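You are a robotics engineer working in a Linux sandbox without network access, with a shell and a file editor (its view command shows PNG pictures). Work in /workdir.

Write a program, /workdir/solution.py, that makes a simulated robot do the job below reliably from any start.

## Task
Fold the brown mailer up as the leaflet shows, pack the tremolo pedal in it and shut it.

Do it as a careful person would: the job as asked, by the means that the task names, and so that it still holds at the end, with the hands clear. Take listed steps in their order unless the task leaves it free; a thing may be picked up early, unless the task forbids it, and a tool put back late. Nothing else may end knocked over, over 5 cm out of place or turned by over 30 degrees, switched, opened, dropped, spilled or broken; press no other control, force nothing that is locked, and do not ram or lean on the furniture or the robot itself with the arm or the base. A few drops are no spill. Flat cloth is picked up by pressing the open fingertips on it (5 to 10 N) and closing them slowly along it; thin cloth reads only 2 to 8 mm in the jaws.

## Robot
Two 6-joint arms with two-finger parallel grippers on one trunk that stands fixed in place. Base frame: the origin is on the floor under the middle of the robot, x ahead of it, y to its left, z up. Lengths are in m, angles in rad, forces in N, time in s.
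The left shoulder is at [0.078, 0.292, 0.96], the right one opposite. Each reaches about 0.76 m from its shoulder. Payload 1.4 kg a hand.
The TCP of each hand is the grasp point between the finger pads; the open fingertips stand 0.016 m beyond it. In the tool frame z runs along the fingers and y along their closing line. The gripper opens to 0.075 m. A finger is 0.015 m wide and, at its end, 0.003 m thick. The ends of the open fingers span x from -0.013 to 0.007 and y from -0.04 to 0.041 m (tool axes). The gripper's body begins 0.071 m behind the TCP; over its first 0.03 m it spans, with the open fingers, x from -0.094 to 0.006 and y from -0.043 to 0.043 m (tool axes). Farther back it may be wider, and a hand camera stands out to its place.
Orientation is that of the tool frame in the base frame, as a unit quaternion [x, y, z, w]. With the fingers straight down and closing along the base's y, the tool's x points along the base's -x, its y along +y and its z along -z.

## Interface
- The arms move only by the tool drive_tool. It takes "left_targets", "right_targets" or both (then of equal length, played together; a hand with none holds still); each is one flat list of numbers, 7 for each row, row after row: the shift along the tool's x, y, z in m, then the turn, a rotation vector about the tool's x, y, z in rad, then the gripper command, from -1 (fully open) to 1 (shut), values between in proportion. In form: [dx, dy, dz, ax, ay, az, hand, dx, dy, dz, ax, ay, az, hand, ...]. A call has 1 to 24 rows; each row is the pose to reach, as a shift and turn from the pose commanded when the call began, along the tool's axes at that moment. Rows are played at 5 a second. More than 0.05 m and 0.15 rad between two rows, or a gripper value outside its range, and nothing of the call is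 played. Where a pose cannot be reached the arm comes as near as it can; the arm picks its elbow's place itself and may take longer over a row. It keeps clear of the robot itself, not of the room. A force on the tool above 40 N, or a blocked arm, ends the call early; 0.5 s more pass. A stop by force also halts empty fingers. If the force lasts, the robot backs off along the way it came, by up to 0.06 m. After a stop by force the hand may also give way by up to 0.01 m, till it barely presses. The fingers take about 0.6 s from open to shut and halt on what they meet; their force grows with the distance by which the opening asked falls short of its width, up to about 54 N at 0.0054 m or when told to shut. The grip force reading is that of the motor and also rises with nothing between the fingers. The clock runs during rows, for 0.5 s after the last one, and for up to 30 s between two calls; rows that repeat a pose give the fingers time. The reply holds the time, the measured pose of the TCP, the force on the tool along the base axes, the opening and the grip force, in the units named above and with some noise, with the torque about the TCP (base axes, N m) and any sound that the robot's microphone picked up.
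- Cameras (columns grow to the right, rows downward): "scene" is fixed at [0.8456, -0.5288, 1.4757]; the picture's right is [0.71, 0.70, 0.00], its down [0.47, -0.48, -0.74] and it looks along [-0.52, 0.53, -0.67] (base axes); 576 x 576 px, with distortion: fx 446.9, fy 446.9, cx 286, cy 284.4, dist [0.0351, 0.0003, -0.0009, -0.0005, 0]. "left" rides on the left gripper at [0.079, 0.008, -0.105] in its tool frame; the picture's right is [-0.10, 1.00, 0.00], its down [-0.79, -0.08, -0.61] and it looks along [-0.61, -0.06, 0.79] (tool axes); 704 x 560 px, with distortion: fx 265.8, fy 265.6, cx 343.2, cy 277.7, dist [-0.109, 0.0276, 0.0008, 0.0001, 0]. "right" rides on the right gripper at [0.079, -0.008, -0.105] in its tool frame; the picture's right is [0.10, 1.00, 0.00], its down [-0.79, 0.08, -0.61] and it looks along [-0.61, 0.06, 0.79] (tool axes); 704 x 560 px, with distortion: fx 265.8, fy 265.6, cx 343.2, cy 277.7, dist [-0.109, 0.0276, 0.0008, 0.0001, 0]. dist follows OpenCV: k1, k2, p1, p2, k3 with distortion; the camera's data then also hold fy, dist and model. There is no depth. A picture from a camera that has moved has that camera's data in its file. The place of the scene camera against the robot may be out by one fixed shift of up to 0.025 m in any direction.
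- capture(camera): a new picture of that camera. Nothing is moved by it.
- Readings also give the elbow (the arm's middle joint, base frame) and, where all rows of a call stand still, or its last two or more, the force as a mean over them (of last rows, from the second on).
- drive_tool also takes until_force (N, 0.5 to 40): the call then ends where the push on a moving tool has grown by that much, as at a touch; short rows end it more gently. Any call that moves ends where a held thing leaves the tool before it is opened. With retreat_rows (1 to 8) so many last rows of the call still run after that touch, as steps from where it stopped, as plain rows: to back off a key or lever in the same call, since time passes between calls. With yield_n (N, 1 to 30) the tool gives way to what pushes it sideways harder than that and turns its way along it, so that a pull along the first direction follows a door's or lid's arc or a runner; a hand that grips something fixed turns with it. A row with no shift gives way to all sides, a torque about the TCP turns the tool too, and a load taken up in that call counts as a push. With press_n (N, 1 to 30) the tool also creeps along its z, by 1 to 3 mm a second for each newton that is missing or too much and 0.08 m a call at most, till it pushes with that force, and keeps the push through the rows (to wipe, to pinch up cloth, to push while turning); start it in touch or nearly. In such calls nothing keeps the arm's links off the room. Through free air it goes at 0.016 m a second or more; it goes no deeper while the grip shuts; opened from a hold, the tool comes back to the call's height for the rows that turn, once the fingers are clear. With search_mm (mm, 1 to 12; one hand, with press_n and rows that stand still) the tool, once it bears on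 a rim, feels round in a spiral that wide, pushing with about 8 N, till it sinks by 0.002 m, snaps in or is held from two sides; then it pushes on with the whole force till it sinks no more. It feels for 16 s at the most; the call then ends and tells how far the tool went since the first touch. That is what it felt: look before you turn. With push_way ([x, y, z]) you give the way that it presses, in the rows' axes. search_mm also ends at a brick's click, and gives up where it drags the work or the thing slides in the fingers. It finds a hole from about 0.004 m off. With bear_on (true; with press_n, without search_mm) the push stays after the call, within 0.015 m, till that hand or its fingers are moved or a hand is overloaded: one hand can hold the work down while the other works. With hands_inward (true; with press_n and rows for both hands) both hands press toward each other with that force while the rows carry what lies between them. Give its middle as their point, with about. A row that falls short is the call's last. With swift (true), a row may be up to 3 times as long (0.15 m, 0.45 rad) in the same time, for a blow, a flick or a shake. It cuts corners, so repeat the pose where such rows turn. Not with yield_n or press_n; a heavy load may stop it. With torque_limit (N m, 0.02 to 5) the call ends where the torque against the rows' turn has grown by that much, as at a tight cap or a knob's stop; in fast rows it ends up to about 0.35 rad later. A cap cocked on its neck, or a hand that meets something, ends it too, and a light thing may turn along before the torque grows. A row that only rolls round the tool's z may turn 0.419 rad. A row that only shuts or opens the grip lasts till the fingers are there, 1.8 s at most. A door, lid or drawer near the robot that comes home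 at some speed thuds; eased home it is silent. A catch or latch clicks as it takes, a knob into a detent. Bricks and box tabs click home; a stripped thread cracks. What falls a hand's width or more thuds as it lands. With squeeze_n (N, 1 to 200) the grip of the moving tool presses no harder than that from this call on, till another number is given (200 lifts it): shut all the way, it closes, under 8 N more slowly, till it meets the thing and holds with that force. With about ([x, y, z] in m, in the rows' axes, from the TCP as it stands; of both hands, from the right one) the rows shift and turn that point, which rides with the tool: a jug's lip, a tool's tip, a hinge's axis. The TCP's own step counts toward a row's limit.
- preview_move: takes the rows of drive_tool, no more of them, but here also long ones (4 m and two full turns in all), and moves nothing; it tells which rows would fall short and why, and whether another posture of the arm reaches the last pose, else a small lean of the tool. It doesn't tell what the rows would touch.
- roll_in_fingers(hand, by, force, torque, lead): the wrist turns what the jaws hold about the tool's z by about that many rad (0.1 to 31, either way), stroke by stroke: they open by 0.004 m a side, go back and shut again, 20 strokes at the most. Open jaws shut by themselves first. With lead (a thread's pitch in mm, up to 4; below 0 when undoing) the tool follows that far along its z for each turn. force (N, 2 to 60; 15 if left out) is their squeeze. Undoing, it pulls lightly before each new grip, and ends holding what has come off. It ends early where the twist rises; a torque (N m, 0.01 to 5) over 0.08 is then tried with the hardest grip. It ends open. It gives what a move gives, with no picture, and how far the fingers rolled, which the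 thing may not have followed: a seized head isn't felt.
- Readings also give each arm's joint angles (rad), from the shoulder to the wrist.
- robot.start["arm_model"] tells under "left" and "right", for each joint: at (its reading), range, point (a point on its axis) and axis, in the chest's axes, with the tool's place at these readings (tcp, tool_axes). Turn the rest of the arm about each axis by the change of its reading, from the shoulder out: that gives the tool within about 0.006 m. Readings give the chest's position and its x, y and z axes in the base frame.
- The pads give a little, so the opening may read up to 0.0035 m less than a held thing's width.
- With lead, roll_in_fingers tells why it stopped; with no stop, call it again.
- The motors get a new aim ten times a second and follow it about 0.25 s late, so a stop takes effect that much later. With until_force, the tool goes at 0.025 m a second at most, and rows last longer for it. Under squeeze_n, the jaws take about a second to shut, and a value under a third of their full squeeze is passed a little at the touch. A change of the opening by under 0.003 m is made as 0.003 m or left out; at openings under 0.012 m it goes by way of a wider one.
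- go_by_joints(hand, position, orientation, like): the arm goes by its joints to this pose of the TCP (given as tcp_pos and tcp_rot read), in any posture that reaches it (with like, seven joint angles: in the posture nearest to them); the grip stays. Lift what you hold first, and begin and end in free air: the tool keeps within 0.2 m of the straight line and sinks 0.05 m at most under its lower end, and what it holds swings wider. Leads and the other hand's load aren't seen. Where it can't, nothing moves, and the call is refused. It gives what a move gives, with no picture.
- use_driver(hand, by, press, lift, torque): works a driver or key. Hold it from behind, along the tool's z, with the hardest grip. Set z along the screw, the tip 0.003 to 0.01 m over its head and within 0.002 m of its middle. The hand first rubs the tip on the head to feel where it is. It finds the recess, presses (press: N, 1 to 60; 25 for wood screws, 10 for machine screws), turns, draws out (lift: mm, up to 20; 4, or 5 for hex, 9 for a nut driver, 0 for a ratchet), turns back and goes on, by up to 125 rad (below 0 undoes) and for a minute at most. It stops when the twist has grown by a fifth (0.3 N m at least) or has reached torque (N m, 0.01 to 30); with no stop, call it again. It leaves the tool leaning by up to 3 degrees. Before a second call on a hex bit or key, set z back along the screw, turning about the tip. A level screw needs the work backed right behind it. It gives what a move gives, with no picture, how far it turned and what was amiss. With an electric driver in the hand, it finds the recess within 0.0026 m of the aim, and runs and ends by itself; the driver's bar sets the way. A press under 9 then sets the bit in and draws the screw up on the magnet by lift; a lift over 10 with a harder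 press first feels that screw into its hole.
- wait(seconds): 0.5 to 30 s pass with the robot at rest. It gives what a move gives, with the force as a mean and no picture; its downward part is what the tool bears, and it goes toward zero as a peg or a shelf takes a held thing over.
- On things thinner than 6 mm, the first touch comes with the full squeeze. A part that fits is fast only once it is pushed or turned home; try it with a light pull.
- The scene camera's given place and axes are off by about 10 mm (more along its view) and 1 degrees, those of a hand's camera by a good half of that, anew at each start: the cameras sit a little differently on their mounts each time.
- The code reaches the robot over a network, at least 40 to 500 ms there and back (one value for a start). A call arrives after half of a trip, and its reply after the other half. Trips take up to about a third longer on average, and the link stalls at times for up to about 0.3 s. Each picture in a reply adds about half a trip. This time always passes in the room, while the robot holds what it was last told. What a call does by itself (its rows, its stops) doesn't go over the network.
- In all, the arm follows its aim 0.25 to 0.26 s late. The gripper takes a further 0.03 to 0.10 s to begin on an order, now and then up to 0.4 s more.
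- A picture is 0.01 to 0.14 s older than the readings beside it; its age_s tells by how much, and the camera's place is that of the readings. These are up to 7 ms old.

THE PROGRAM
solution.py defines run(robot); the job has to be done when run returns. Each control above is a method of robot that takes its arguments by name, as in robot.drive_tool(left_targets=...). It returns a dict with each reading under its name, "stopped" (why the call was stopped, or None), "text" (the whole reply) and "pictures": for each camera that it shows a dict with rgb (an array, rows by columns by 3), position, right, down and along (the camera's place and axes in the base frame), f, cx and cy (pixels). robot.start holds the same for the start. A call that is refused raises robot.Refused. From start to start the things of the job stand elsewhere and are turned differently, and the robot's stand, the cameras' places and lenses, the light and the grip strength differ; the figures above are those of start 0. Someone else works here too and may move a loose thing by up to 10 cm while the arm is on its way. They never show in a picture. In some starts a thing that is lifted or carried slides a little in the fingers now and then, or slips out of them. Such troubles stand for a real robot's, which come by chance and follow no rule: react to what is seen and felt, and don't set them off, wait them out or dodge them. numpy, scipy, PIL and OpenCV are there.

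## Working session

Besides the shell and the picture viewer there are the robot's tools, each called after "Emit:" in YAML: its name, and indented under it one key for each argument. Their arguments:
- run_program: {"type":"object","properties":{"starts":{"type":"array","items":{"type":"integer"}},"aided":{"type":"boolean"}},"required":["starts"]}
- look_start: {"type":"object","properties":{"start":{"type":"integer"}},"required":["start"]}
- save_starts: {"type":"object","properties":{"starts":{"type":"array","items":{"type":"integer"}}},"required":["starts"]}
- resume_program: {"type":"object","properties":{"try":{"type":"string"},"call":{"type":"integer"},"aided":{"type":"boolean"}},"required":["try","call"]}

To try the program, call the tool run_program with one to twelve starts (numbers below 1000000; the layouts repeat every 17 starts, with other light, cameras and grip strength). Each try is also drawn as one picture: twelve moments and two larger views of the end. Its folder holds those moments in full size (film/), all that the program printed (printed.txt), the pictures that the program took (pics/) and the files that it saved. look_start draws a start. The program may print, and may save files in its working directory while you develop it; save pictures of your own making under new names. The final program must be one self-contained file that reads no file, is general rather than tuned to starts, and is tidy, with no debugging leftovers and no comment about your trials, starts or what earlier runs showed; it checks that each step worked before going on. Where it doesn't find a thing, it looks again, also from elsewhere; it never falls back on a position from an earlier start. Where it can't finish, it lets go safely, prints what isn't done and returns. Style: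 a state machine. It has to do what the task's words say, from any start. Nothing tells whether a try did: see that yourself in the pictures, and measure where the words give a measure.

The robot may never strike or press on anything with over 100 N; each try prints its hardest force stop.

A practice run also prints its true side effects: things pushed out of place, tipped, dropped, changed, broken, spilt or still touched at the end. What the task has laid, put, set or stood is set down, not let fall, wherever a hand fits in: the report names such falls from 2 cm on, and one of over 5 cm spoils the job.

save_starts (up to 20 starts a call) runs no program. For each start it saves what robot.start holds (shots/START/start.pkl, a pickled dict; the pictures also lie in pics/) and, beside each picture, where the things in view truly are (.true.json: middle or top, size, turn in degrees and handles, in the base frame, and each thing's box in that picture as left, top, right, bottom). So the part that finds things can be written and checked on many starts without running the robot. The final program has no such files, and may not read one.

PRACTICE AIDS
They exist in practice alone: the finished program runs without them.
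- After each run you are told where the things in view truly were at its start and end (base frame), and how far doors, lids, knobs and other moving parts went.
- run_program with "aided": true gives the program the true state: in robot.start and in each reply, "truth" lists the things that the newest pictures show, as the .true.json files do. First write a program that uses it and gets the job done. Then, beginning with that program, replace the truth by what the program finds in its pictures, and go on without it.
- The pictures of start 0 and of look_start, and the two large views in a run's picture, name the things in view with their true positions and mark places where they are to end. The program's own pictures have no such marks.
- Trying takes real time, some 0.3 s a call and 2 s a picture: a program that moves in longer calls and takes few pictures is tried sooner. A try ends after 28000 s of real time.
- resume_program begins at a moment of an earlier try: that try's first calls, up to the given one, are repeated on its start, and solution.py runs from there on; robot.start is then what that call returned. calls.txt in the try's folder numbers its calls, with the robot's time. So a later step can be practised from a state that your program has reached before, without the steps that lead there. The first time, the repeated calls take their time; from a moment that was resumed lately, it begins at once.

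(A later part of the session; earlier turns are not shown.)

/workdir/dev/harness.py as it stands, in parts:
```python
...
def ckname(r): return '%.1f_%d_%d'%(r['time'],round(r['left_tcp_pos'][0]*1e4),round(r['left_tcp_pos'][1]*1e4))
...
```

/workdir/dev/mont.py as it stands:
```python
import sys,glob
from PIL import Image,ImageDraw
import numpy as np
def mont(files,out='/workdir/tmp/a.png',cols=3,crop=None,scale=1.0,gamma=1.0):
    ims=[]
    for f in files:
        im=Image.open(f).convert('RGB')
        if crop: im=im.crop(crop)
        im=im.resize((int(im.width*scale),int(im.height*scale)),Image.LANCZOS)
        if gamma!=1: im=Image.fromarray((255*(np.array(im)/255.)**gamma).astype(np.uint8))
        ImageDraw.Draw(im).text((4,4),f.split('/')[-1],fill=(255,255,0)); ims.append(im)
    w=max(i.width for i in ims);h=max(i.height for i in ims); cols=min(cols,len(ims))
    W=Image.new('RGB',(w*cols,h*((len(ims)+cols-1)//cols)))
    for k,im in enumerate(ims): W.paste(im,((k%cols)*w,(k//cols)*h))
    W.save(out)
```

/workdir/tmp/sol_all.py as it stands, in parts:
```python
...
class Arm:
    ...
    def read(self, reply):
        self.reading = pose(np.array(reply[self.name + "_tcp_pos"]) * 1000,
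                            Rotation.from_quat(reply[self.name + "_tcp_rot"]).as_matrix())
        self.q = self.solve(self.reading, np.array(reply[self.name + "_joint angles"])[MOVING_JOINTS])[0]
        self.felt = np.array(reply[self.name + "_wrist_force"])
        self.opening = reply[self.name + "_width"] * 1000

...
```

View /workdir/tmp/a.png

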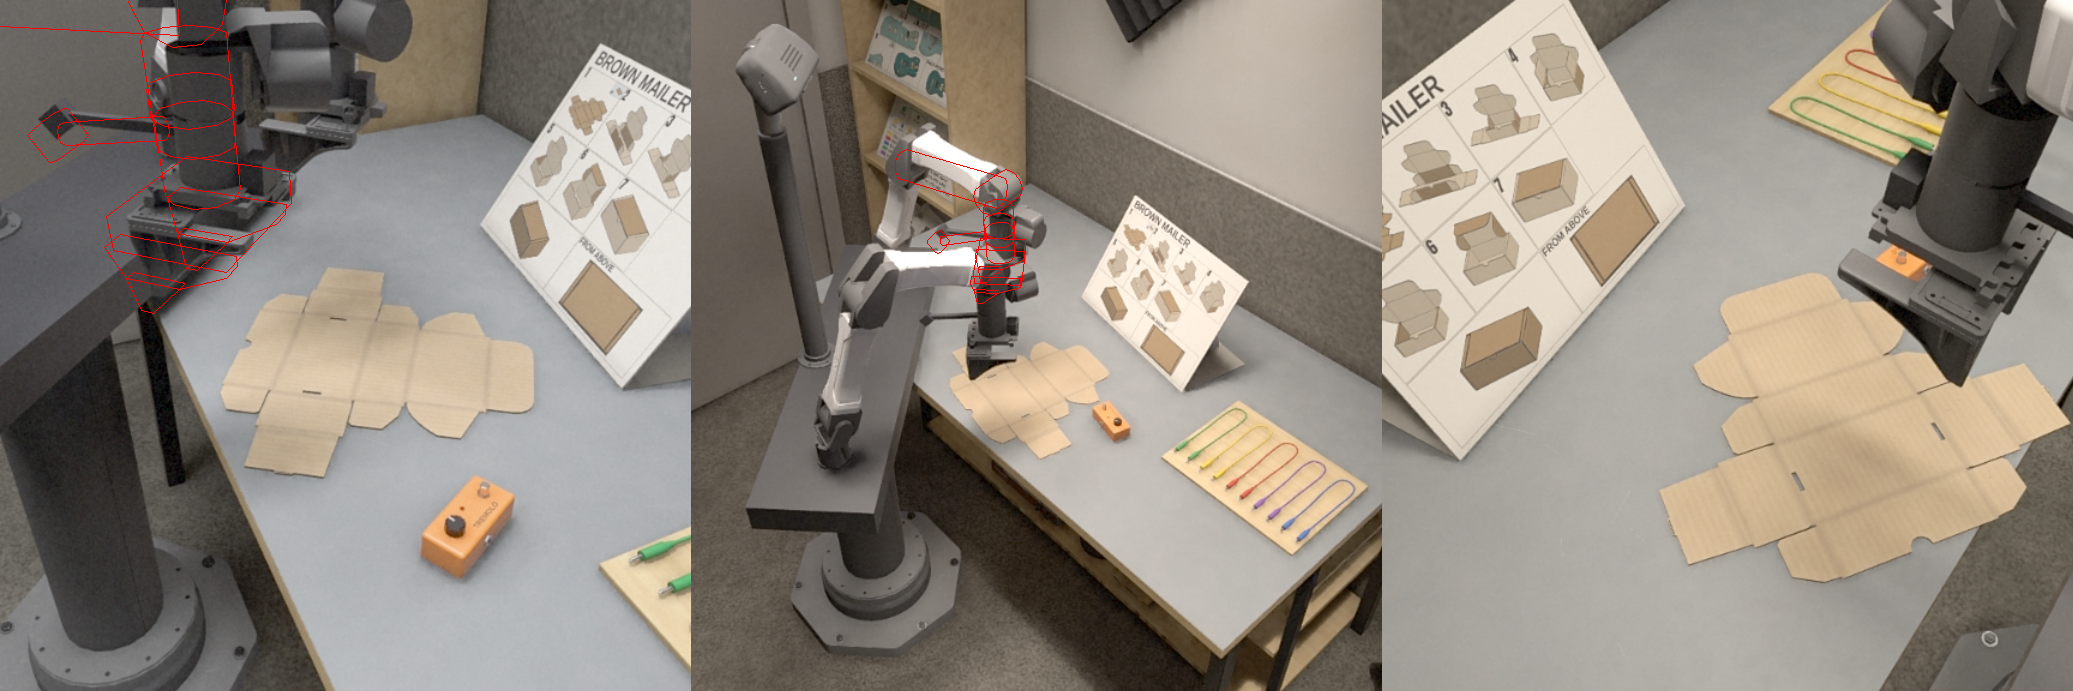

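```bash
cd /workdir; ls; ls dev dev/src; cat solution.py; cat dev/harness.py
```

```text
dev
pics
runs
shots
solution.py
start0
tmp
dev:
__pycache__
clear.py
exp.py
fing.py
fit0.py
fit1.py
fit2.py
geo.py
harness.py
lib0.py
model.py
mont.py
src
top.py
util.py
v.sh

dev/src:
a_base.py
c_job.py
import sys; sys.path.insert(0,'/workdir/dev')
from harness import *
Way=S.Way; tilt=S.tilt
def t(j):
    j.fine=1
    for u,lam,N in ((76,10,3),(70,10,2),(-64,10,3)):
        edge=-123
        def corner(v, z, R=None, force=None, width=None): return Way([u, v, z], R, width, force, finger=-1, x=-6)
        j.move([corner(edge - 6, 30, tilt(lam, 2, turn=12),[0,0,0], width=60), corner(edge - 6, 6)])
        j.move([corner(edge - 6, -6)], step=5, settle=1)
        table = j.where(j.work, -1, -6)[2] + 0.6
        j.move([corner(edge, table, force=[0, 1.5, -1.5]), corner(edge, table, force=[0, N, -1.5])], step=4, settle=1)
        if u==76: j.snap('right')
        j.move([corner(edge,table+z,force=[0,N,0.5]) for z in (2,5,8,11,14)],step=4)
def run(robot):
    play(robot,[t])
"development harness: truth instead of perception, checkpoints, logs"
import sys,glob,pickle,os,types,json
sys.path.insert(0,'/workdir/dev')
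import numpy as np
def load():
    m=types.ModuleType('sol'); sys.modules['sol']=m
    src='\n\n'.join(open(f).read() for f in sorted(glob.glob('/workdir/dev/src/*.py')))
    open('/workdir/tmp/sol_all.py','w').write(src)
    exec(compile(src,'/workdir/tmp/sol_all.py','exec'),m.__dict__); return m
S=load()
KEY={'front wall':'front','back wall':'back','lid':'lid','tuck flap':'tuck'}; SH={'front':'F','back':'B','lid':'L','tuck':'T'}
for s,n in ((1,'left'),(-1,'right')):
    for a,k,c in (('front ear','front ear','fe'),('back ear','back ear','be'),('outer wall','outer','o'),('wall top','top','t'),('inner wall','inner','i'),('lid wing','wing','w')):
        KEY[n+' '+a]=(k,s); SH[k,s]=n[0]+c
class Dev(S.Job):
    def setup(s,robot):
        s.log=open('log.txt','w'); s.trace=[]; s.verbose=True
    def absorb(s,r):
        if not r.get('truth'): return
        s.seen=set()
        for t in r['truth']:
            if t['name']=='brown mailer': s.tbox=S.flat_pose(t['centre'][0]*1000,t['centre'][1]*1000,t['yaw']+90); s.ttilt=(t['tilt'],t['centre'][2]*1000-741)
            elif t['name']=='tremolo pedal': s.tpedal=t
            elif t['name'][13:] in KEY: s.tang[KEY[t['name'][13:]]]=t['now']; s.seen.add(KEY[t['name'][13:]])
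    def call(s,name,**a):
        r=super().call(name,**a); s.ncall+=1; s.absorb(r); s.time=r.get('time',s.time)
        odd=[l for l in r['text'].split('\n') if any(w in l for w in ('sound','heard','short','stopped','click'))]
        if odd: s.say('   !!',' | '.join(odd)[:260])
        return r
    def say(s,*a): print(*a,file=s.log); s.log.flush()
    def plan(s,arm,ways,step,turn):
        rows=super().plan(arm,ways,step,turn); s.last[arm.name]=(ways[-1],rows); return rows
    fine=0
    def move(s,work=(),hold=(),**k):
        if s.fine and work and not hold and len(work)>1:
            for w in work: ok=s.move1([w],**k)
            return ok
        return s.move1(work,hold,**k)
    def move1(s,work=(),hold=(),**k):
        s.last={}; a0=dict(s.tang); ok=super().move(work,hold,**k)
        f=sys._getframe(2); o='%d %s:'%(s.ncall,f.f_code.co_name[:10])
        for arm in (s.work,s.hold):
            if arm.name in s.last:
                w=s.last[arm.name][0]; o+=' %s%s F%s w%.0f'%(arm.name[0].upper(),np.round(s.where(arm,w.finger,w.x)).astype(int).tolist(),np.round(s.box_vector(arm.felt)).astype(int).tolist(),arm.opening)
        D=S.inverse(s.box)@s.tbox; e=np.round([D[0,3],D[1,3],S.heading(D),*s.ttilt]).astype(int)
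        if np.abs(e).max()>1: o+=' box%s'%e.tolist()
        o+=' '+' '.join('%s%d'%(SH[k],round(v)) for k,v in s.tang.items() if abs(v-s.shown.get(k,0))>(0.9 if s.fine else 2.5))
        s.shown.update({k:v for k,v in s.tang.items() if abs(v-s.shown.get(k,0))>(0.9 if s.fine else 2.5)})
        s.trace.append(dict(call=s.ncall,tag=f.f_code.co_name,rows={n:[(r[0],r[1],r[2]) for r in v[1]] for n,v in s.last.items()},now={a.name:(a.q,a.width,a.tip()) for a in s.arms.values()},box=s.tbox,a0=a0,a1=dict(s.tang)))
        if s.verbose: s.say(o.replace(', ',','))
        return ok
    def snap(s,*cams):
        for c in cams: s.call('capture',camera=c)
    def checkpoint(s,name):
        s.call('wait',seconds=0.5)
        s.say('== %s call %d t=%.0f'%(name,s.ncall,s.time),' '.join('%s%d'%(SH[k],round(v)) for k,v in s.tang.items() if abs(v)>2))
        d={k:v for k,v in s.__dict__.items() if k not in('robot','log','trace')}
        pickle.dump(d,open('/workdir/tmp/ck/%s.pkl'%ckname(s.lastreply()),'wb'))
    def lastreply(s): return dict(time=s.time,left_tcp_pos=s.arms[1].reading[:3,3]/1000)
    def finish(s):
        pickle.dump((s.arms,s.trace),open('trace.pkl','wb'))
def ckname(r): return '%.1f_%d_%d'%(r['time'],round(r['left_tcp_pos'][0]*1e4),round(r['left_tcp_pos'][1]*1e4))
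class Aided(Dev):
    def locate(s,*a,**k): s.box=s.tbox.copy(); s.angles=dict(s.tang)
def make(robot,cls=Aided,cal='004_start15'):
    if robot.start['time']>0:
        j=cls.__new__(cls); j.__dict__.update(pickle.load(open('/workdir/tmp/ck/%s.pkl'%ckname(robot.start),'rb'))); j.robot=robot
    else:
        j=cls(robot); j.ncall=0; j.tang={}; j.shown={}; j.time=0; j.absorb(robot.start)
        if cal:
            C=pickle.load(open('/workdir/tmp/cal.pkl','rb'))
            for a in j.arms.values():
                x=C[cal,a.name][0]; a.offset=x[:6]; a.sag=x[15:21]; a.stand=S.pose([x[12]*1000,x[13]*1000,0],S.rotation([0,0,x[14]])); a.stay()
            j.locate()
    j.setup(robot); return j
def play(robot,steps,**k):
    j=make(robot,**k)
    try:
        for st in steps:
            name,*args=st if isinstance(st,tuple) else (st,)
            if callable(name): name(j); continue
            getattr(j,name)(*args); j.checkpoint(name+str([a for a in args if np.isscalar(a)] or ''))
    finally: j.finish()
    return j
```

```bash
cd /workdir; cat dev/src/a_base.py; cat dev/src/c_job.py; cat dev/v.sh
```

```text
from dataclasses import dataclass

import cv2
import numpy as np
from scipy.ndimage import map_coordinates
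from scipy.optimize import least_squares
from scipy.spatial.transform import Rotation

LEFT, RIGHT = 1, -1
NAME = {LEFT: "left", RIGHT: "right"}
TABLE_Z = 740.0


class Failed(Exception):
    """A step did not work and cannot be mended."""


# ---------------------------------------------------------------- poses

def rotation(vector):
    return cv2.Rodrigues(np.asarray(vector, float))[0]


def rotation_vector(R):
    return Rotation.from_matrix(R).as_rotvec()


def rx(degrees):
    return rotation([np.radians(degrees), 0, 0])


def ry(degrees):
    return rotation([0, np.radians(degrees), 0])


def rz(degrees):
    return rotation([0, 0, np.radians(degrees)])


def pose(p=(0, 0, 0), R=np.eye(3)):
    T = np.eye(4)
    T[:3, :3], T[:3, 3] = R, p
    return T


def inverse(T):
    return pose(-T[:3, :3].T @ T[:3, 3], T[:3, :3].T)


def apply(T, points):
    return np.asarray(points, float) @ T[:3, :3].T + T[:3, 3]


def flat_pose(x, y, degrees):
    """A frame that lies on the table."""
    return pose([x, y, TABLE_Z], rz(degrees))


def heading(T):
    return np.degrees(np.arctan2(T[1, 0], T[0, 0]))


def nearest_rotation(R):
    u, _, vt = np.linalg.svd(R)
    return u @ vt


# ---------------------------------------------------------------- the mailer

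CARD = 2.7
WALL_U, WALL_END, LID_END, TUCK_END = 46.4, 104.5, 194.0, 246.0
EAR_V, EAR_END, WING_V = 80.0, 123.0, 72.2
OUTER_V, TOP_V, INNER_V, SIDE_END = 83.3, 141.4, 148.0, 204.7
HEIGHT = WALL_END - WALL_U


@dataclass
class Panel:
    parent: object      # key of the panel that it hangs on
    hinge: tuple        # a point of its crease, in the flat blank
    axis: tuple         # the axis about which it folds
    outline: np.ndarray


def make_panels():
    def whole(half):
        half = np.array(half, float)
        return np.vstack([half, half[::-1] * [1, -1]])

    notch = [(-WALL_END, 10.5), (-100.5, 9.7), (-97.1, 7.4), (-94.8, 4), (-94, 1)]
    tuck = [(TUCK_END, 48), (244.6, 55.5), (240.4, 62), (234.2, 66), (227, 67.5), (LID_END, 67.5)]
    ear = np.array([(50, EAR_V), (50, 120), (53, EAR_END), (86.3, EAR_END), (101.3, 98), (102, EAR_V)])
    wing = np.array([(107, WING_V), (110, 87), (117.6, 100), (130, 112), (145, 121.3), (169.2, 121.3),
                     (187.2, WING_V)])
    outer = np.array([(47.7, OUTER_V), (47.7, TOP_V), (-47.7, TOP_V), (-47.7, OUTER_V)])
    top = np.array([(43.5, TOP_V), (43.5, INNER_V), (-43.5, INNER_V), (-43.5, TOP_V)])
    inner = np.array([(43.5, INNER_V), (41, SIDE_END), (9, SIDE_END), (9, 207), (-9, 207), (-9, SIDE_END),
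                      (-41, SIDE_END), (-43.5, INNER_V)])
    panels = {
        "base": Panel(None, (0, 0), (0, 0), whole([(WALL_U, OUTER_V), (-WALL_U, OUTER_V)])),
        "front": Panel("base", (-WALL_U, 0), (0, 1), whole([(-WALL_U, EAR_V), (-WALL_END, EAR_V)] + notch)),
        "back": Panel("base", (WALL_U, 0), (0, -1), whole([(WALL_END, EAR_V), (WALL_U, EAR_V)])),
        "lid": Panel("back", (WALL_END, 0), (0, -1), whole([(LID_END, WING_V), (WALL_END, WING_V)])),
        "tuck": Panel("lid", (LID_END, 0), (0, -1), whole(tuck)),
    }
    for s in (LEFT, RIGHT):
        panels["front ear", s] = Panel("front", (0, s * EAR_V), (s, 0), ear * [-1, s])
        panels["back ear", s] = Panel("back", (0, s * EAR_V), (s, 0), ear * [1, s])
        panels["wing", s] = Panel("lid", (0, s * WING_V), (s, 0), wing * [1, s])
        panels["outer", s] = Panel("base", (0, s * OUTER_V), (s, 0), outer * [1, s])
        panels["top", s] = Panel(("outer", s), (0, s * TOP_V), (s, 0), top * [1, s])
        panels["inner", s] = Panel(("top", s), (0, s * INNER_V), (s, 0), inner * [1, s])
    return panels


PANELS = make_panels()


def panel_poses(angles):
    """For each panel, the motion that takes it from the flat blank to where these crease angles put it."""
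    poses = {"base": np.eye(4)}
    for key, panel in PANELS.items():
        if panel.parent:
            R = rotation(np.radians(angles.get(key, 0.0)) * np.array([*panel.axis, 0]))
            hinge = np.array([*panel.hinge, CARD / 2])
            poses[key] = poses[panel.parent] @ pose(hinge - R @ hinge, R)
    return poses


# ---------------------------------------------------------------- the arms

TIP = pose([1, 0, 16])      # midway between the fingertips, in the tool frame
OPEN = 75.0
COMPLIANCE = 1e-3 / np.array([240, 300, 250, 15, 13.5, 10])      # of the joints, rad per N mm
LINK_MASS = (1.47, 0.98, 0.47, 0.4, 0.7)
MOVING_JOINTS = [0, 1, 3, 4, 5, 6]


class Arm:
    """Kinematics of one arm, with the corrections that take its readings to where it truly is."""

    def __init__(self, start, side):
        self.name = NAME[side]
        model = start["arm_model"][self.name]
        chest = pose(np.array(start["chest position"]) * 1000, nearest_rotation(np.array(start["chest axes"]).T))
        self.home = np.array(model["at"])[MOVING_JOINTS]
        self.limits = np.array(model["range"])[MOVING_JOINTS]
        self.points = apply(chest, np.array(model["point"])[MOVING_JOINTS] * 1000)
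        axes = np.array(model["axis"])[MOVING_JOINTS] @ chest[:3, :3].T
        self.axes = axes / np.linalg.norm(axes, axis=1)[:, None]
        self.tool = chest @ pose(np.array(model["tcp"]) * 1000, nearest_rotation(np.array(model["tool_axes"]).T))
        self.offset, self.sag = np.zeros(6), np.zeros(6)
        self.stand = np.eye(4)
        self.read(start)
        self.width = OPEN
        self.stay()

    def read(self, reply):
        self.reading = pose(np.array(reply[self.name + "_tcp_pos"]) * 1000,
                            Rotation.from_quat(reply[self.name + "_tcp_rot"]).as_matrix())
        self.q = self.solve(self.reading, np.array(reply[self.name + "_joint angles"])[MOVING_JOINTS])[0]
        self.felt = np.array(reply[self.name + "_wrist_force"])
        self.opening = reply[self.name + "_width"] * 1000

    def stay(self):
        """Take the measured pose as the commanded one."""
        self.commanded, self.goal, self.force = self.reading, self.tip(), np.zeros(3)

    def chain(self, q):
        T, points, axes = np.eye(4), [], []
        for point, axis, angle in zip(self.points, self.axes, q - self.home):
            points.append(apply(T, point))
            axes.append(T[:3, :3] @ axis)
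            R = rotation(axis * angle)
            T = T @ pose(point - R @ point, R)
        return T @ self.tool, np.array(points), np.array(axes)

    def solve(self, target, q):
        """Joint angles near q for a pose of the tool, and the miss in mm that remains."""
        q = np.array(q, float)
        for _ in range(40):
            T, points, axes = self.chain(q)
            miss = np.r_[target[:3, 3] - T[:3, 3], 200 * rotation_vector(target[:3, :3] @ T[:3, :3].T)]
            if np.abs(miss).max() < 0.01:
                break
            J = np.vstack([np.cross(axes, T[:3, 3] - points).T, 200 * axes.T])
            step = np.linalg.solve(J.T @ J + 10 * np.eye(6), J.T @ miss)
            q += step * min(1, 0.4 / np.abs(step).max())
        return q, np.linalg.norm(miss)

    def weight_torques(self, q):
        T, points, axes = self.chain(q)
        centres = [*((points[1:4] + points[2:5]) / 2), points[5], apply(T, [-40, 0, -110])]
        torques = np.zeros(6)
        for link, (centre, mass) in enumerate(zip(centres, LINK_MASS), 2):
            torques[:link] += np.sum(np.cross(centre - points[:link], [0, 0, -9.81e-3 * mass]) * axes[:link], 1)
        return torques

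    def true_tool(self, q):
        return self.stand @ self.chain(q + self.offset + self.sag * self.weight_torques(q))[0]

    def tip(self):
        return self.true_tool(self.q) @ TIP

    def joints_for(self, tip, q, force=np.zeros(3), contact=np.zeros(3)):
        """The joint angles to ask for so that the fingertips are at tip and push with force at contact."""
        q, miss = self.solve(inverse(self.stand) @ tip @ inverse(TIP), q)
        T, points, axes = self.chain(q)
        strain = COMPLIANCE * (np.cross(axes, apply(T @ TIP, contact) - points) @ force)
        return q - self.offset - self.sag * self.weight_torques(q) + strain, miss

    def room(self, q):
        """How far the tightest joint is from its end, in degrees."""
        return np.degrees(np.minimum(q - self.limits[:, 0], self.limits[:, 1] - q).min())


def tilt(out=0, back=0, yaw=0, turn=0):
    """A hand's orientation: fingers down, turned by yaw, leant toward +u (back), then toward -v (out), turned again."""
    return rz(turn) @ rx(out) @ ry(back) @ rz(yaw) @ np.diag([-1.0, 1, -1])


@dataclass
class Way:
    """A waypoint in the mailer's frame. What is left out stays as it is."""
    p: object = None        # where the working point of the fingers goes
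    R: object = None
    width: float = None
    force: object = None    # what the fingers are to exert there
    finger: int = 0         # the working point is on the tip of this finger (along the tool's y), 0: between them
    x: float = 0.0          # and this far along the tip


class Body:
    """Moves the hands in the mailer's frame. Moves are written for its right side and mirrored for the left."""

    def __init__(self, robot):
        self.robot = robot
        self.arms = {side: Arm(robot.start, side) for side in (LEFT, RIGHT)}
        self.box = np.eye(4)
        self.side = RIGHT

    @property
    def work(self):
        return self.arms[self.side]

    @property
    def hold(self):
        return self.arms[-self.side]

    def mirrored(self, T):
        flip = np.diag([1.0, -self.side, 1, 1])
        return flip @ T @ flip

    def to_world(self, T):
        return self.box @ self.mirrored(T)

    def to_box(self, T):
        return self.mirrored(inverse(self.box) @ T)

    def box_vector(self, vector):
        return self.box[:3, :3].T @ vector * [1, -self.side, 1]

    def where(self, arm, finger=0, x=0.0):
        return apply(self.to_box(arm.tip()), [x, finger * arm.width / 2, 0])

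    def call(self, name, **arguments):
        reply = getattr(self.robot, name)(**arguments)
        for arm in self.arms.values():
            if arm.name + "_tcp_pos" in reply:
                arm.read(reply)
        return reply

    def plan(self, arm, ways, step, turn):
        """Rows (commanded pose, width) that take an arm through the waypoints."""
        rows, q = [], arm.q
        T, width, force = self.to_box(arm.goal), arm.width, self.box_vector(arm.force)
        for way in ways:
            R, width_1, force_1 = (new if new is not None else old for new, old in
                                   ((way.R, T[:3, :3]), (way.width, width), (way.force, force)))
            start = apply(T, [way.x, way.finger * width / 2, 0])
            shift = np.zeros(3) if way.p is None else np.array(way.p, float) - start
            spin = rotation_vector(T[:3, :3].T @ R)
            count = int(np.ceil(max(np.linalg.norm(shift) / step, np.degrees(np.linalg.norm(spin)) / turn,
                                    np.linalg.norm(force_1 - force) / 3,
                                    abs(width_1 - width) / (8 if way.finger else 25), 0.5)))
            R_0 = T[:3, :3]
            for t in np.arange(1, count + 1) / count:
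                opening = width + t * (width_1 - width)
                contact = np.array([way.x, way.finger * opening / 2, 0])
                R_t = R_0 @ rotation(t * spin)
                T = pose(start + t * shift - R_t @ contact, R_t)
                push = self.box[:3, :3] @ ((force + t * (force_1 - force)) * [1, -self.side, 1])
                q, _ = arm.joints_for(self.to_world(T), q, push, contact * [1, -self.side, 1])
                rows.append((arm.chain(q)[0], opening, self.to_world(T), push))
            width, force = width_1, np.array(force_1, float)
        return rows

    def move(self, work=(), hold=(), step=25.0, turn=7.0, settle=0, **options):
        """Play waypoints for either hand or both. Tells whether they were played to the end."""
        plans = {arm: self.plan(arm, ways, step, turn) for arm, ways in ((self.work, work), (self.hold, hold)) if ways}
        count = max(map(len, plans.values())) + settle
        for first in range(0, count, 24):
            targets = {}
            for arm, rows in plans.items():
                numbers = []
                for k in range(first, min(count, first + 24)):
                    commanded, arm.width, arm.goal, arm.force = rows[min(k, len(rows) - 1)]
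                    change = inverse(arm.commanded) @ commanded
                    numbers += [*change[:3, 3] / 1000, *rotation_vector(change[:3, :3]), 1 - 2 * arm.width / OPEN]
                arm.commanded = commanded
                targets[arm.name + "_targets"] = [float(n) for n in numbers]
            reply = self.call("drive_tool", **targets, **options)
            if reply["stopped"] or "out of reach" in reply["text"]:
                for arm in plans:
                    arm.stay()
                return False
        return True
class Job(Body):
    def __init__(self, robot):
        super().__init__(robot)
        self.angles = {}

    def ready(self):
        self.move(work=[Way([0, -170, 90], tilt(10), 60)], hold=[Way([0, 70, 90], tilt(-30, 0, -90), 0)])

    def press(self, u, v, R, force=18, over=20):
        """Hold the card down with the shut fingers of the holding hand."""
        self.move(hold=[Way([u, v, over], R, 0), Way([u, v, 3]), Way(force=[0, 0, -force])], step=15)

    def let_go(self, height=20):
        u, v, _ = self.where(self.hold)
        self.move(hold=[Way(force=[0, 0, 0]), Way([u, v, height])])

    def get_under(self, u, edge, lift):
        """Lift a flat flap by friction on its edge, and roll the fingertip's other corner under it."""
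        def corner(v, z, R=None, force=None, width=None):
            return Way([u, v, z], R, width, force, finger=-1, x=-6)

        self.move([corner(edge - 6, 30, tilt(6, 2, turn=12), width=60), corner(edge - 6, 6)])
        self.move([corner(edge - 6, -6)], step=5, settle=1)
        table = self.where(self.work, -1, -6)[2] + 0.6
        self.move([corner(edge - 6, table, force=[0, 0, -2]), corner(edge, table, force=[0, 2, -2]),
                   corner(edge, table, force=[0, 3.5, -2])], step=4, settle=1)
        z = table + lift
        self.move([corner(edge + 0.5, z, force=[0, 3.5, 0.5]), corner(edge + 1, z, tilt(15, -30, turn=12)),
                   corner(edge + 1, z, tilt(30, -30)), corner(edge + 1, z, tilt(48, -30, turn=-5))], step=4, turn=6)
        self.move([corner(edge + 16, table + 9, force=[0, 1, 0])], step=5)
        return table

    def break_wall(self, end):
        """First fold of the front (end -1) or the back (end 1) wall, from under its ear."""
        table = self.get_under(end * 70 + 6, -EAR_END, 10)
        R = tilt(48, -15)
        self.move([Way([end * 88, -84, table + 3], R, force=[0, 2, 0], finger=-1)], step=6)
        for angle, v in ((10, -78), (20, -72), (35, -70), (52, -70)):
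            self.move([Way(self.on_wall(end, angle, v) + [0, 0, table], force=[0, 2, 3], finger=-1)], step=6)
        self.move([Way(self.on_wall(end, 10, -72), force=[0, 0, 0], finger=-1)])
        self.move([Way([end * 90, -135, 8], finger=-1), Way([end * 90, -135, 10], tilt(45, -10), 0)])

    @staticmethod
    def on_wall(end, angle, v, radius=45.0, off=3.0):
        a = np.radians(angle)
        return np.array([end * (WALL_U + radius * np.cos(a) + off * np.sin(a)), v,
                         CARD / 2 + radius * np.sin(a) - off * np.cos(a)])
#!/bin/bash
# v.sh [n pics] [scale] [cols]: log, clearances and montage of the newest run
R=$(ls -d /workdir/runs/*/ | tail -1); N=${1:-2}; S=${2:-0.8}; C=${3:-2}
cat $R/log.txt 2>/dev/null; cd /workdir/dev
[ -n "$CL" ] && python3 clear.py $R
[ $N -gt 0 ] && python3 -c "
from mont import *
f=sorted(glob.glob('$R/pics/*.png'),key=lambda s:int(s.split('/')[-1].split('_')[0]))[-$N:]
mont(f,scale=$S,cols=$C,gamma=0.8)"; true
```

View /workdir/start0/pics/000_scene.png

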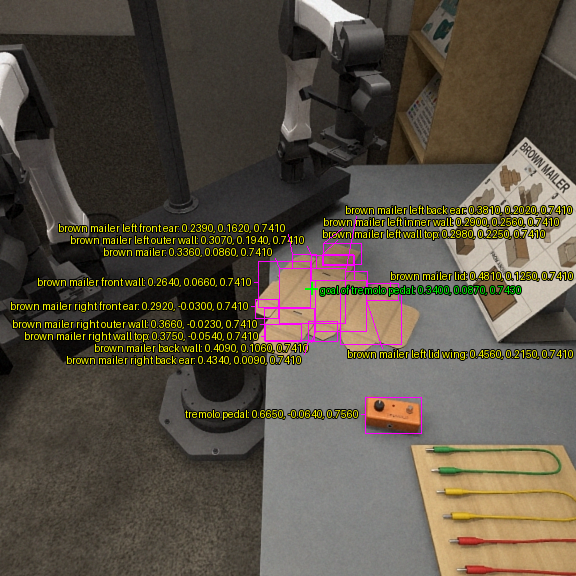

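```bash
cd /workdir; ls runs tmp tmp/ck; cat runs/023*/log.txt; cat runs/017*/log.txt | head -60; cat dev/geo.py; cat dev/clear.py
```

```text
runs:
002_start2
003_start6
004_start15
004_start6
004_start8
005_start15
006_start2
007_start15
008_start15
009_start15
010_start15
011_start15
012_start15
013_start15
014_start15
015_start15
016_start15
017_start15
018_start15
019_start15
020_start15
021_start15
022_start15
023_start15
024_start15

tmp:
a.png
cal.pkl
ck
fits.pkl
log.txt
m0.png
m1.png
sol_all.py
trace.pkl

tmp/ck:
29.7_3281_1018.pkl
3.9_3681_1264.pkl
30.0_3580_735.pkl
5.0_3681_1263.pkl
8.0_3281_1018.pkl
9.6_3576_738.pkl
1 ready: R[0,-170,91] F[0,0,0] w60 L[0,70,90] F[0,0,0] w0 
== ready call 2 t=5 
3 press: L[-14,17,1] F[-3,5,26] w0 
== press[-10, 15] call 4 t=10 
5 get_under: R[75,-128,6] F[-3,-1,1] w60 
6 get_under: R[75,-128,-3] F[-1,0,5] w60 
7 get_under: R[76,-119,-2] F[4,-1,5] w60 
8 get_under: R[73,-113,14] F[0,1,1] w60 
9 get_under: R[75,-105,9] F[0,-1,1] w60 
10 break_wall: R[88,-81,5] F[-2,0,1] w60 
11 break_wall: R[93,-72,13] F[0,0,1] w60 
12 break_wall: R[91,-66,20] F[2,0,-1] w60 
13 break_wall: R[87,-62,31] F[0,0,-2] w60 
14 break_wall: R[78,-62,42] F[2,1,0] w60 
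15 break_wall: R[91,-71,8] F[0,-1,1] w60 
16 break_wall: R[90,-135,12] F[-2,0,0] w0 
== break_wall[1] call 17 t=30 
l box(0 0 0 y0 t0) L[-1.9, -27.4, -0.3] F[0, 2, 20] w0 R[-20.0, -199.2, 78.6] F[1, -1, 0] w60 
app box(0 0 0 y0 t0) R[-20.8, -208.3, 40.8] F[0, 1, 0] w60 
pre box(0 0 0 y0 t0) R[-19.9, -208.0, 6.9] F[-1, -1, 1] w60 
t box(0 0 0 y0 t0) R[-20.1, -207.9, 4.2] F[-1, 0, 0] w60 
t box(0 0 0 y0 t0) R[-20.0, -207.3, 2.1] F[0, 0, 0] w60 
t box(0 0 0 y0 t0) R[-20.0, -207.9, 0.5] F[0, 1, 0] w60 
t box(0 0 0 y0 t0) R[-19.7, -208.2, -1.7] F[0, 1, 0] w60 
t box(0 0 0 y0 t0) R[-19.6, -208.2, -2.7] F[1, 0, 6] w60 
t box(0 0 0 y0 t0) R[-19.6, -208.3, -2.9] F[0, 0, 6] w60 
in box(0 0 0 y0 t0) R[-19.9, -202.2, -2.5] F[-2, -2, 1] w60 
in box(0 0 0 y0 t0) R[-19.9, -201.4, -2.4] F[1, -2, 4] w60 
up box(0 0 0 y0 t0) R[-19.6, -200.7, 8.3] F[0, -2, -1] w60 ri1 ro3 rt2
spin box(0 0 0 y0 t0) R[-19.3, -200.4, 9.9] F[1, -4, -1] w60 ri2 ro4 rt2
lean box(0 0 0 y0 t0) R[-20.1, -200.0, 11.5] F[0, -3, 0] w60 ri2 ro4 rt3
lean box(0 0 0 y0 t0) R[-21.1, -197.1, 13.7] F[1, -2, 1] w60 ri3 ro6 rt4
in box(0 0 0 y0 t0) R[-21.0, -191.4, 10.4] F[0, -1, 0] w60 ri3 ro7 rt4
in box(0 0 0 y0 t0) R[-21.0, -181.8, 10.4] F[0, -1, -2] w60 ri4 ro9 rt5
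"offline collision model (mm)"
from util import *
from lib0 import Kin,inv,pose,joints,read_pose
from scipy.spatial import ConvexHull
def th(z): return np.interp(-z,[-16,0,10,30,55],[2.5,5,7,14,23])
def cyl(a,b,r,n=10):
    a,b=np.array(a,float),np.array(b,float); d=(b-a)/np.linalg.norm(b-a); e=np.cross(d,[.3,.5,.8]); e/=np.linalg.norm(e); f=np.cross(d,e)
    t=np.arange(n)*2*np.pi/n; c=r*(np.cos(t)[:,None]*e+np.sin(t)[:,None]*f); return np.vstack([a+c,b+c])
def hand(w):
    "convex pieces in the tool frame"
    P={}
    for s in (1,-1):
        for k,poly in enumerate(([(6.5,16),(-5,16),(-20,0),(-40,-20),(10,-20)],[(-40,-20),(10,-20),(15,-55),(-90,-55),(-90,-46),(-60,-36)])):
            P['f%d%d'%(s,k)]=np.array([(x,s*(w/2+t*th(z)),z) for x,z in poly for t in (0,1)])
    y=max(43,w/2+25); P['plate']=np.array([(x,b*y,z) for x in (-94,6) for b in (1,-1) for z in (-55,-85)])
    P['cyl']=cyl((-44,0,-85),(-44,0,-150),30); P['stalk']=cyl((-15,0,-135),(80,0,-118),9); P['cam']=cyl((79,0,-105),(95,0,-126),20)
    return P
def arm(k,q,w):
    T,Pj,A=k.fk(q,True); Pj=Pj*1000
    P={n:v@T[:3,:3].T+T[:3,3]*1000 for n,v in hand(w).items()}
    z=T[:3,2]; c6=T[:3,3]*1000+T[:3,:3]@[-44,0,0]
    c5=Pj[4]+A[4]*((c6-Pj[4])@A[4]); c4=Pj[3]+A[3]*((c5-Pj[3])@A[3]); d=(c5-c4)/np.linalg.norm(c5-c4)
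    P['m6']=cyl(c6-z*150,c5-z*5,32); P['m5']=cyl(c5-A[4]*20,c5-A[4]*88,30)
    P['m4']=cyl(c4-A[3]*40,c4+A[3]*40,32); c3=Pj[2]+A[2]*((c4-Pj[2])@A[2]); P['fore']=cyl(c4,c3,33)
    return P,(c3,c4,c5,c6)
if __name__=='__main__':
    ims=[]
    for i,h in ((15,'right'),(1,'left'),(2,'right')):
        s,_=load_start(i); k=Kin(s['arm_model'][h]); q=joints(s,h); P,C=arm(k,q,75); p=s['pictures']['scene']
        T,Pj,A=k.fk(q,True)
        if i==15: print(np.round((Pj-T[:3,3])@T[:3,:3]*1000),np.round(A@T[:3,:3],2),k.rng,np.round((np.array(C)-T[:3,3]*1000)@T[:3,:3]))
        im=cv2.resize((255*(p['rgb']/255.)**0.6).astype(np.uint8),None,fx=1.2,fy=1.2)
        for n,v in P.items():
            x=proj(p,cam_T(p),v/1000)*1.2; cv2.polylines(im,[cv2.convexHull(x.astype(np.int32))],True,(255,0,0))
        ims.append(im)
    Image.fromarray(np.hstack(ims)).save('../tmp/a.png')
"clearances along a trace: clear.py [run dir] ; or a fake run of solution.py with no argument"
import sys,os; sys.path.insert(0,'/workdir/dev')
from harness import *
import geo,cv2
from scipy.spatial import ConvexHull,cKDTree
from scipy.spatial.transform import Rotation
def surface(V,d=7):
    H=ConvexHull(V); out=[V]
    for t in H.simplices:
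        a,b,c=V[t]; n=int(max(np.linalg.norm(b-a),np.linalg.norm(c-a),np.linalg.norm(c-b))/d)+1
        i,j=np.triu_indices(n+1); out.append(a+np.outer(i/n,b-a)+np.outer((n-j)/n,c-a))
    P=np.vstack(out); _,k=np.unique(np.round(P/(d*.6)),axis=0,return_index=True); return np.vstack([V,P[k]])
HC={}
def cloud(arm,tip,w,q):
    q,miss=arm.solve(tip@S.inverse(S.TIP),q); T,P,A=arm.chain(q); wi=int(round(w/2))*2
    if wi not in HC: HC[wi]={n:surface(v,3.5 if n[0]=='f' else 7) for n,v in geo.hand(wi).items()}
    C={n:S.apply(T,v) for n,v in HC[wi].items()}
    c6=S.apply(T,[-44,0,0]); c5=P[4]+A[4]*((c6-P[4])@A[4]); c4=P[3]+A[3]*((c5-P[3])@A[3]); c3=P[2]+A[2]*((c4-P[2])@A[2])
    for n,a,b,r in (('m6',c6-T[:3,2]*150,c6-T[:3,2]*195,32),('m5',c5-A[4]*20,c5-A[4]*88,30),('m4',c4-A[3]*40,c4+A[3]*40,33),('fore',c4,c3,33)):
        C[n]=np.vstack([geo.cyl(a+(b-a)*t,a+(b-a)*(t+.1),r,16) for t in np.linspace(0,.9,5)]+[[a,b]])
    return C,q,miss
SDF={}
for k,p in S.PANELS.items():
    im=np.ones((900,900),np.uint8); cv2.fillPoly(im,[np.round(p.outline[:,::-1]+400).astype(np.int32)],0); SDF[k]=cv2.distanceTransform(im,cv2.DIST_L2,5)
def check(arms,trace,card=True,skip=()):
    arms={a.name:a for a in arms.values()}; state=None
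    for t in trace:
        if state is None: state={n:(v[2],v[1],v[0]) for n,v in t['now'].items()}
        n=max(len(v) for v in t['rows'].values()); worst={}
        def note(k,v,lim):
            if v<lim and v<worst.get(k,1e9): worst[k]=v
        for i in sorted(set(list(range(0,n,2))+[n-1])):
            C={}
            for h in arms:
                if h in t['rows']:
                    r=t['rows'][h][min(i,len(t['rows'][h])-1)]; state[h]=(r[2],r[1],state[h][2])
                C[h],q,miss=cloud(arms[h],*state[h]); state[h]=(*state[h][:2],q)
                if h not in t['rows']: continue
                m=np.degrees(np.minimum(q-arms[h].limits[:,0],arms[h].limits[:,1]-q)); note('%s j%d'%(h[0],m.argmin()+1),m.min(),8); note(h[0]+' miss',-miss,-1)
                note(h[0]+' elbow',np.degrees(3.05-q[2]),20)
                for p,V in C[h].items():
                    if not(p[0]=='f' and p[-1]=='0'): note('%s.%s table'%(h[0],p),V[:,2].min()-740,8)
                    if p not in('cam','stalk'):
                        k=(V[:,2]>830)&(V[:,2]<905)
                        if k.any(): note('%s.%s body'%(h[0],p),V[k,0].min()-120,15)
            names={h:np.concatenate([[p]*len(V) for p,V in C[h].items()]) for h in C}; A={h:np.vstack(list(C[h].values())) for h in C}
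            d,k=cKDTree(A['left']).query(A['right'],distance_upper_bound=30); j=d.argmin()
            if d[j]<30: note('L.%s R.%s'%(names['left'][k[j]],names['right'][j]),d[j],20)
            if card and i==n-1:
                PP=S.panel_poses(t['a1'])
                for h in arms:
                    for k,T in PP.items():
                        V=S.apply(S.inverse(t['box']@T),A[h]); ij=np.clip(np.round(V[:,:2]+400).astype(int),0,899)
                        d=np.hypot(SDF[k][ij[:,0],ij[:,1]],np.maximum(np.abs(V[:,2]-1.35)-1.35,0)); j=d.argmin()
                        if not(k=='base' and names[h][j][0]=='f'): note('%s.%s~%s'%(h[0],names[h][j],SH.get(k,k)),d[j],3)
        if worst: print(t['call'],t['tag'][:10],'; '.join('%s %.0f'%kv for kv in worst.items()))
class Fake:
    def __init__(s,i=15):
        s.start=pickle.load(open(f'/workdir/runs/004_start{i}/log.pkl','rb'))[0] if i in(6,8,15) else pickle.load(open(f'/workdir/shots/{i}/start.pkl','rb'))
        s.r=dict(s.start,text='',stopped=None); s.arms={n:S.Arm(s.start,k) for k,n in S.NAME.items()}
    def put(s,n,T):
        a=s.arms[n]; a.reading=T; a.q=a.solve(T,a.q)[0]
        s.r[n+'_tcp_pos']=T[:3,3]/1000; s.r[n+'_tcp_rot']=Rotation.from_matrix(T[:3,:3]).as_quat(); s.r[n+'_joint angles']=np.insert(a.q,2,0)
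    def drive_tool(s,**k):
        for n,a in s.arms.items():
            if n+'_targets' in k:
                R=np.reshape(k[n+'_targets'],(-1,7)); T0=a.reading; P=np.eye(4)
                for r in R:
                    D=S.pose(r[:3]*1000,S.rotation(r[3:6])); E=S.inverse(P)@D; P=D; s.put(n,T0@D)
                    if np.linalg.norm(E[:3,3])>49 or np.linalg.norm(S.rotation_vector(E[:3,:3]))>0.149: print('LONG ROW',n)
                s.r[n+'_width']=(1-R[-1,6])*0.0375
        s.r['time']+=len(R)*.2+.8; return dict(s.r)
    def wait(s,seconds): s.r['time']+=seconds; return dict(s.r)
    def capture(s,camera): return dict(s.r)
if __name__=='__main__':
    if len(sys.argv)>1:
        d=sys.argv[1] if sys.argv[1]!='last' else max(glob.glob('/workdir/runs/*/'),key=os.path.getmtime)
        check(*pickle.load(open(d+'/trace.pkl','rb')))
    else:
        os.chdir('/workdir/tmp'); ns={}; exec(open('/workdir/solution.py').read(),ns); ns['run'](Fake())
        check(*pickle.load(open('trace.pkl','rb')),card=False)
```

```bash
cd /workdir/dev; python3 - <<'E'
s=open('harness.py').read()
s=s.replace("open('/workdir/tmp/ck/%s.pkl'%ckname(robot.start),'rb')","open(nearest_ck(robot.start),'rb')")
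s=s.replace("class Aided(Dev):","""def nearest_ck(r):
    want=np.array([float(x) for x in ckname(r).split('_')]); best=None
    for f in sorted(glob.glob('/workdir/tmp/ck/*.pkl'),key=os.path.getmtime,reverse=True):
        d=np.abs(np.array([float(x) for x in os.path.basename(f)[:-4].split('_')])-want)@[20,1,1]
        if best is None or d<best[0]-1e-6: best=(d,f)
    if best[0]>6: print('checkpoint far',best,want)
    return best[1]
class Aided(Dev):""")
open('harness.py','w').write(s)
E
```

```text
(no output)
```

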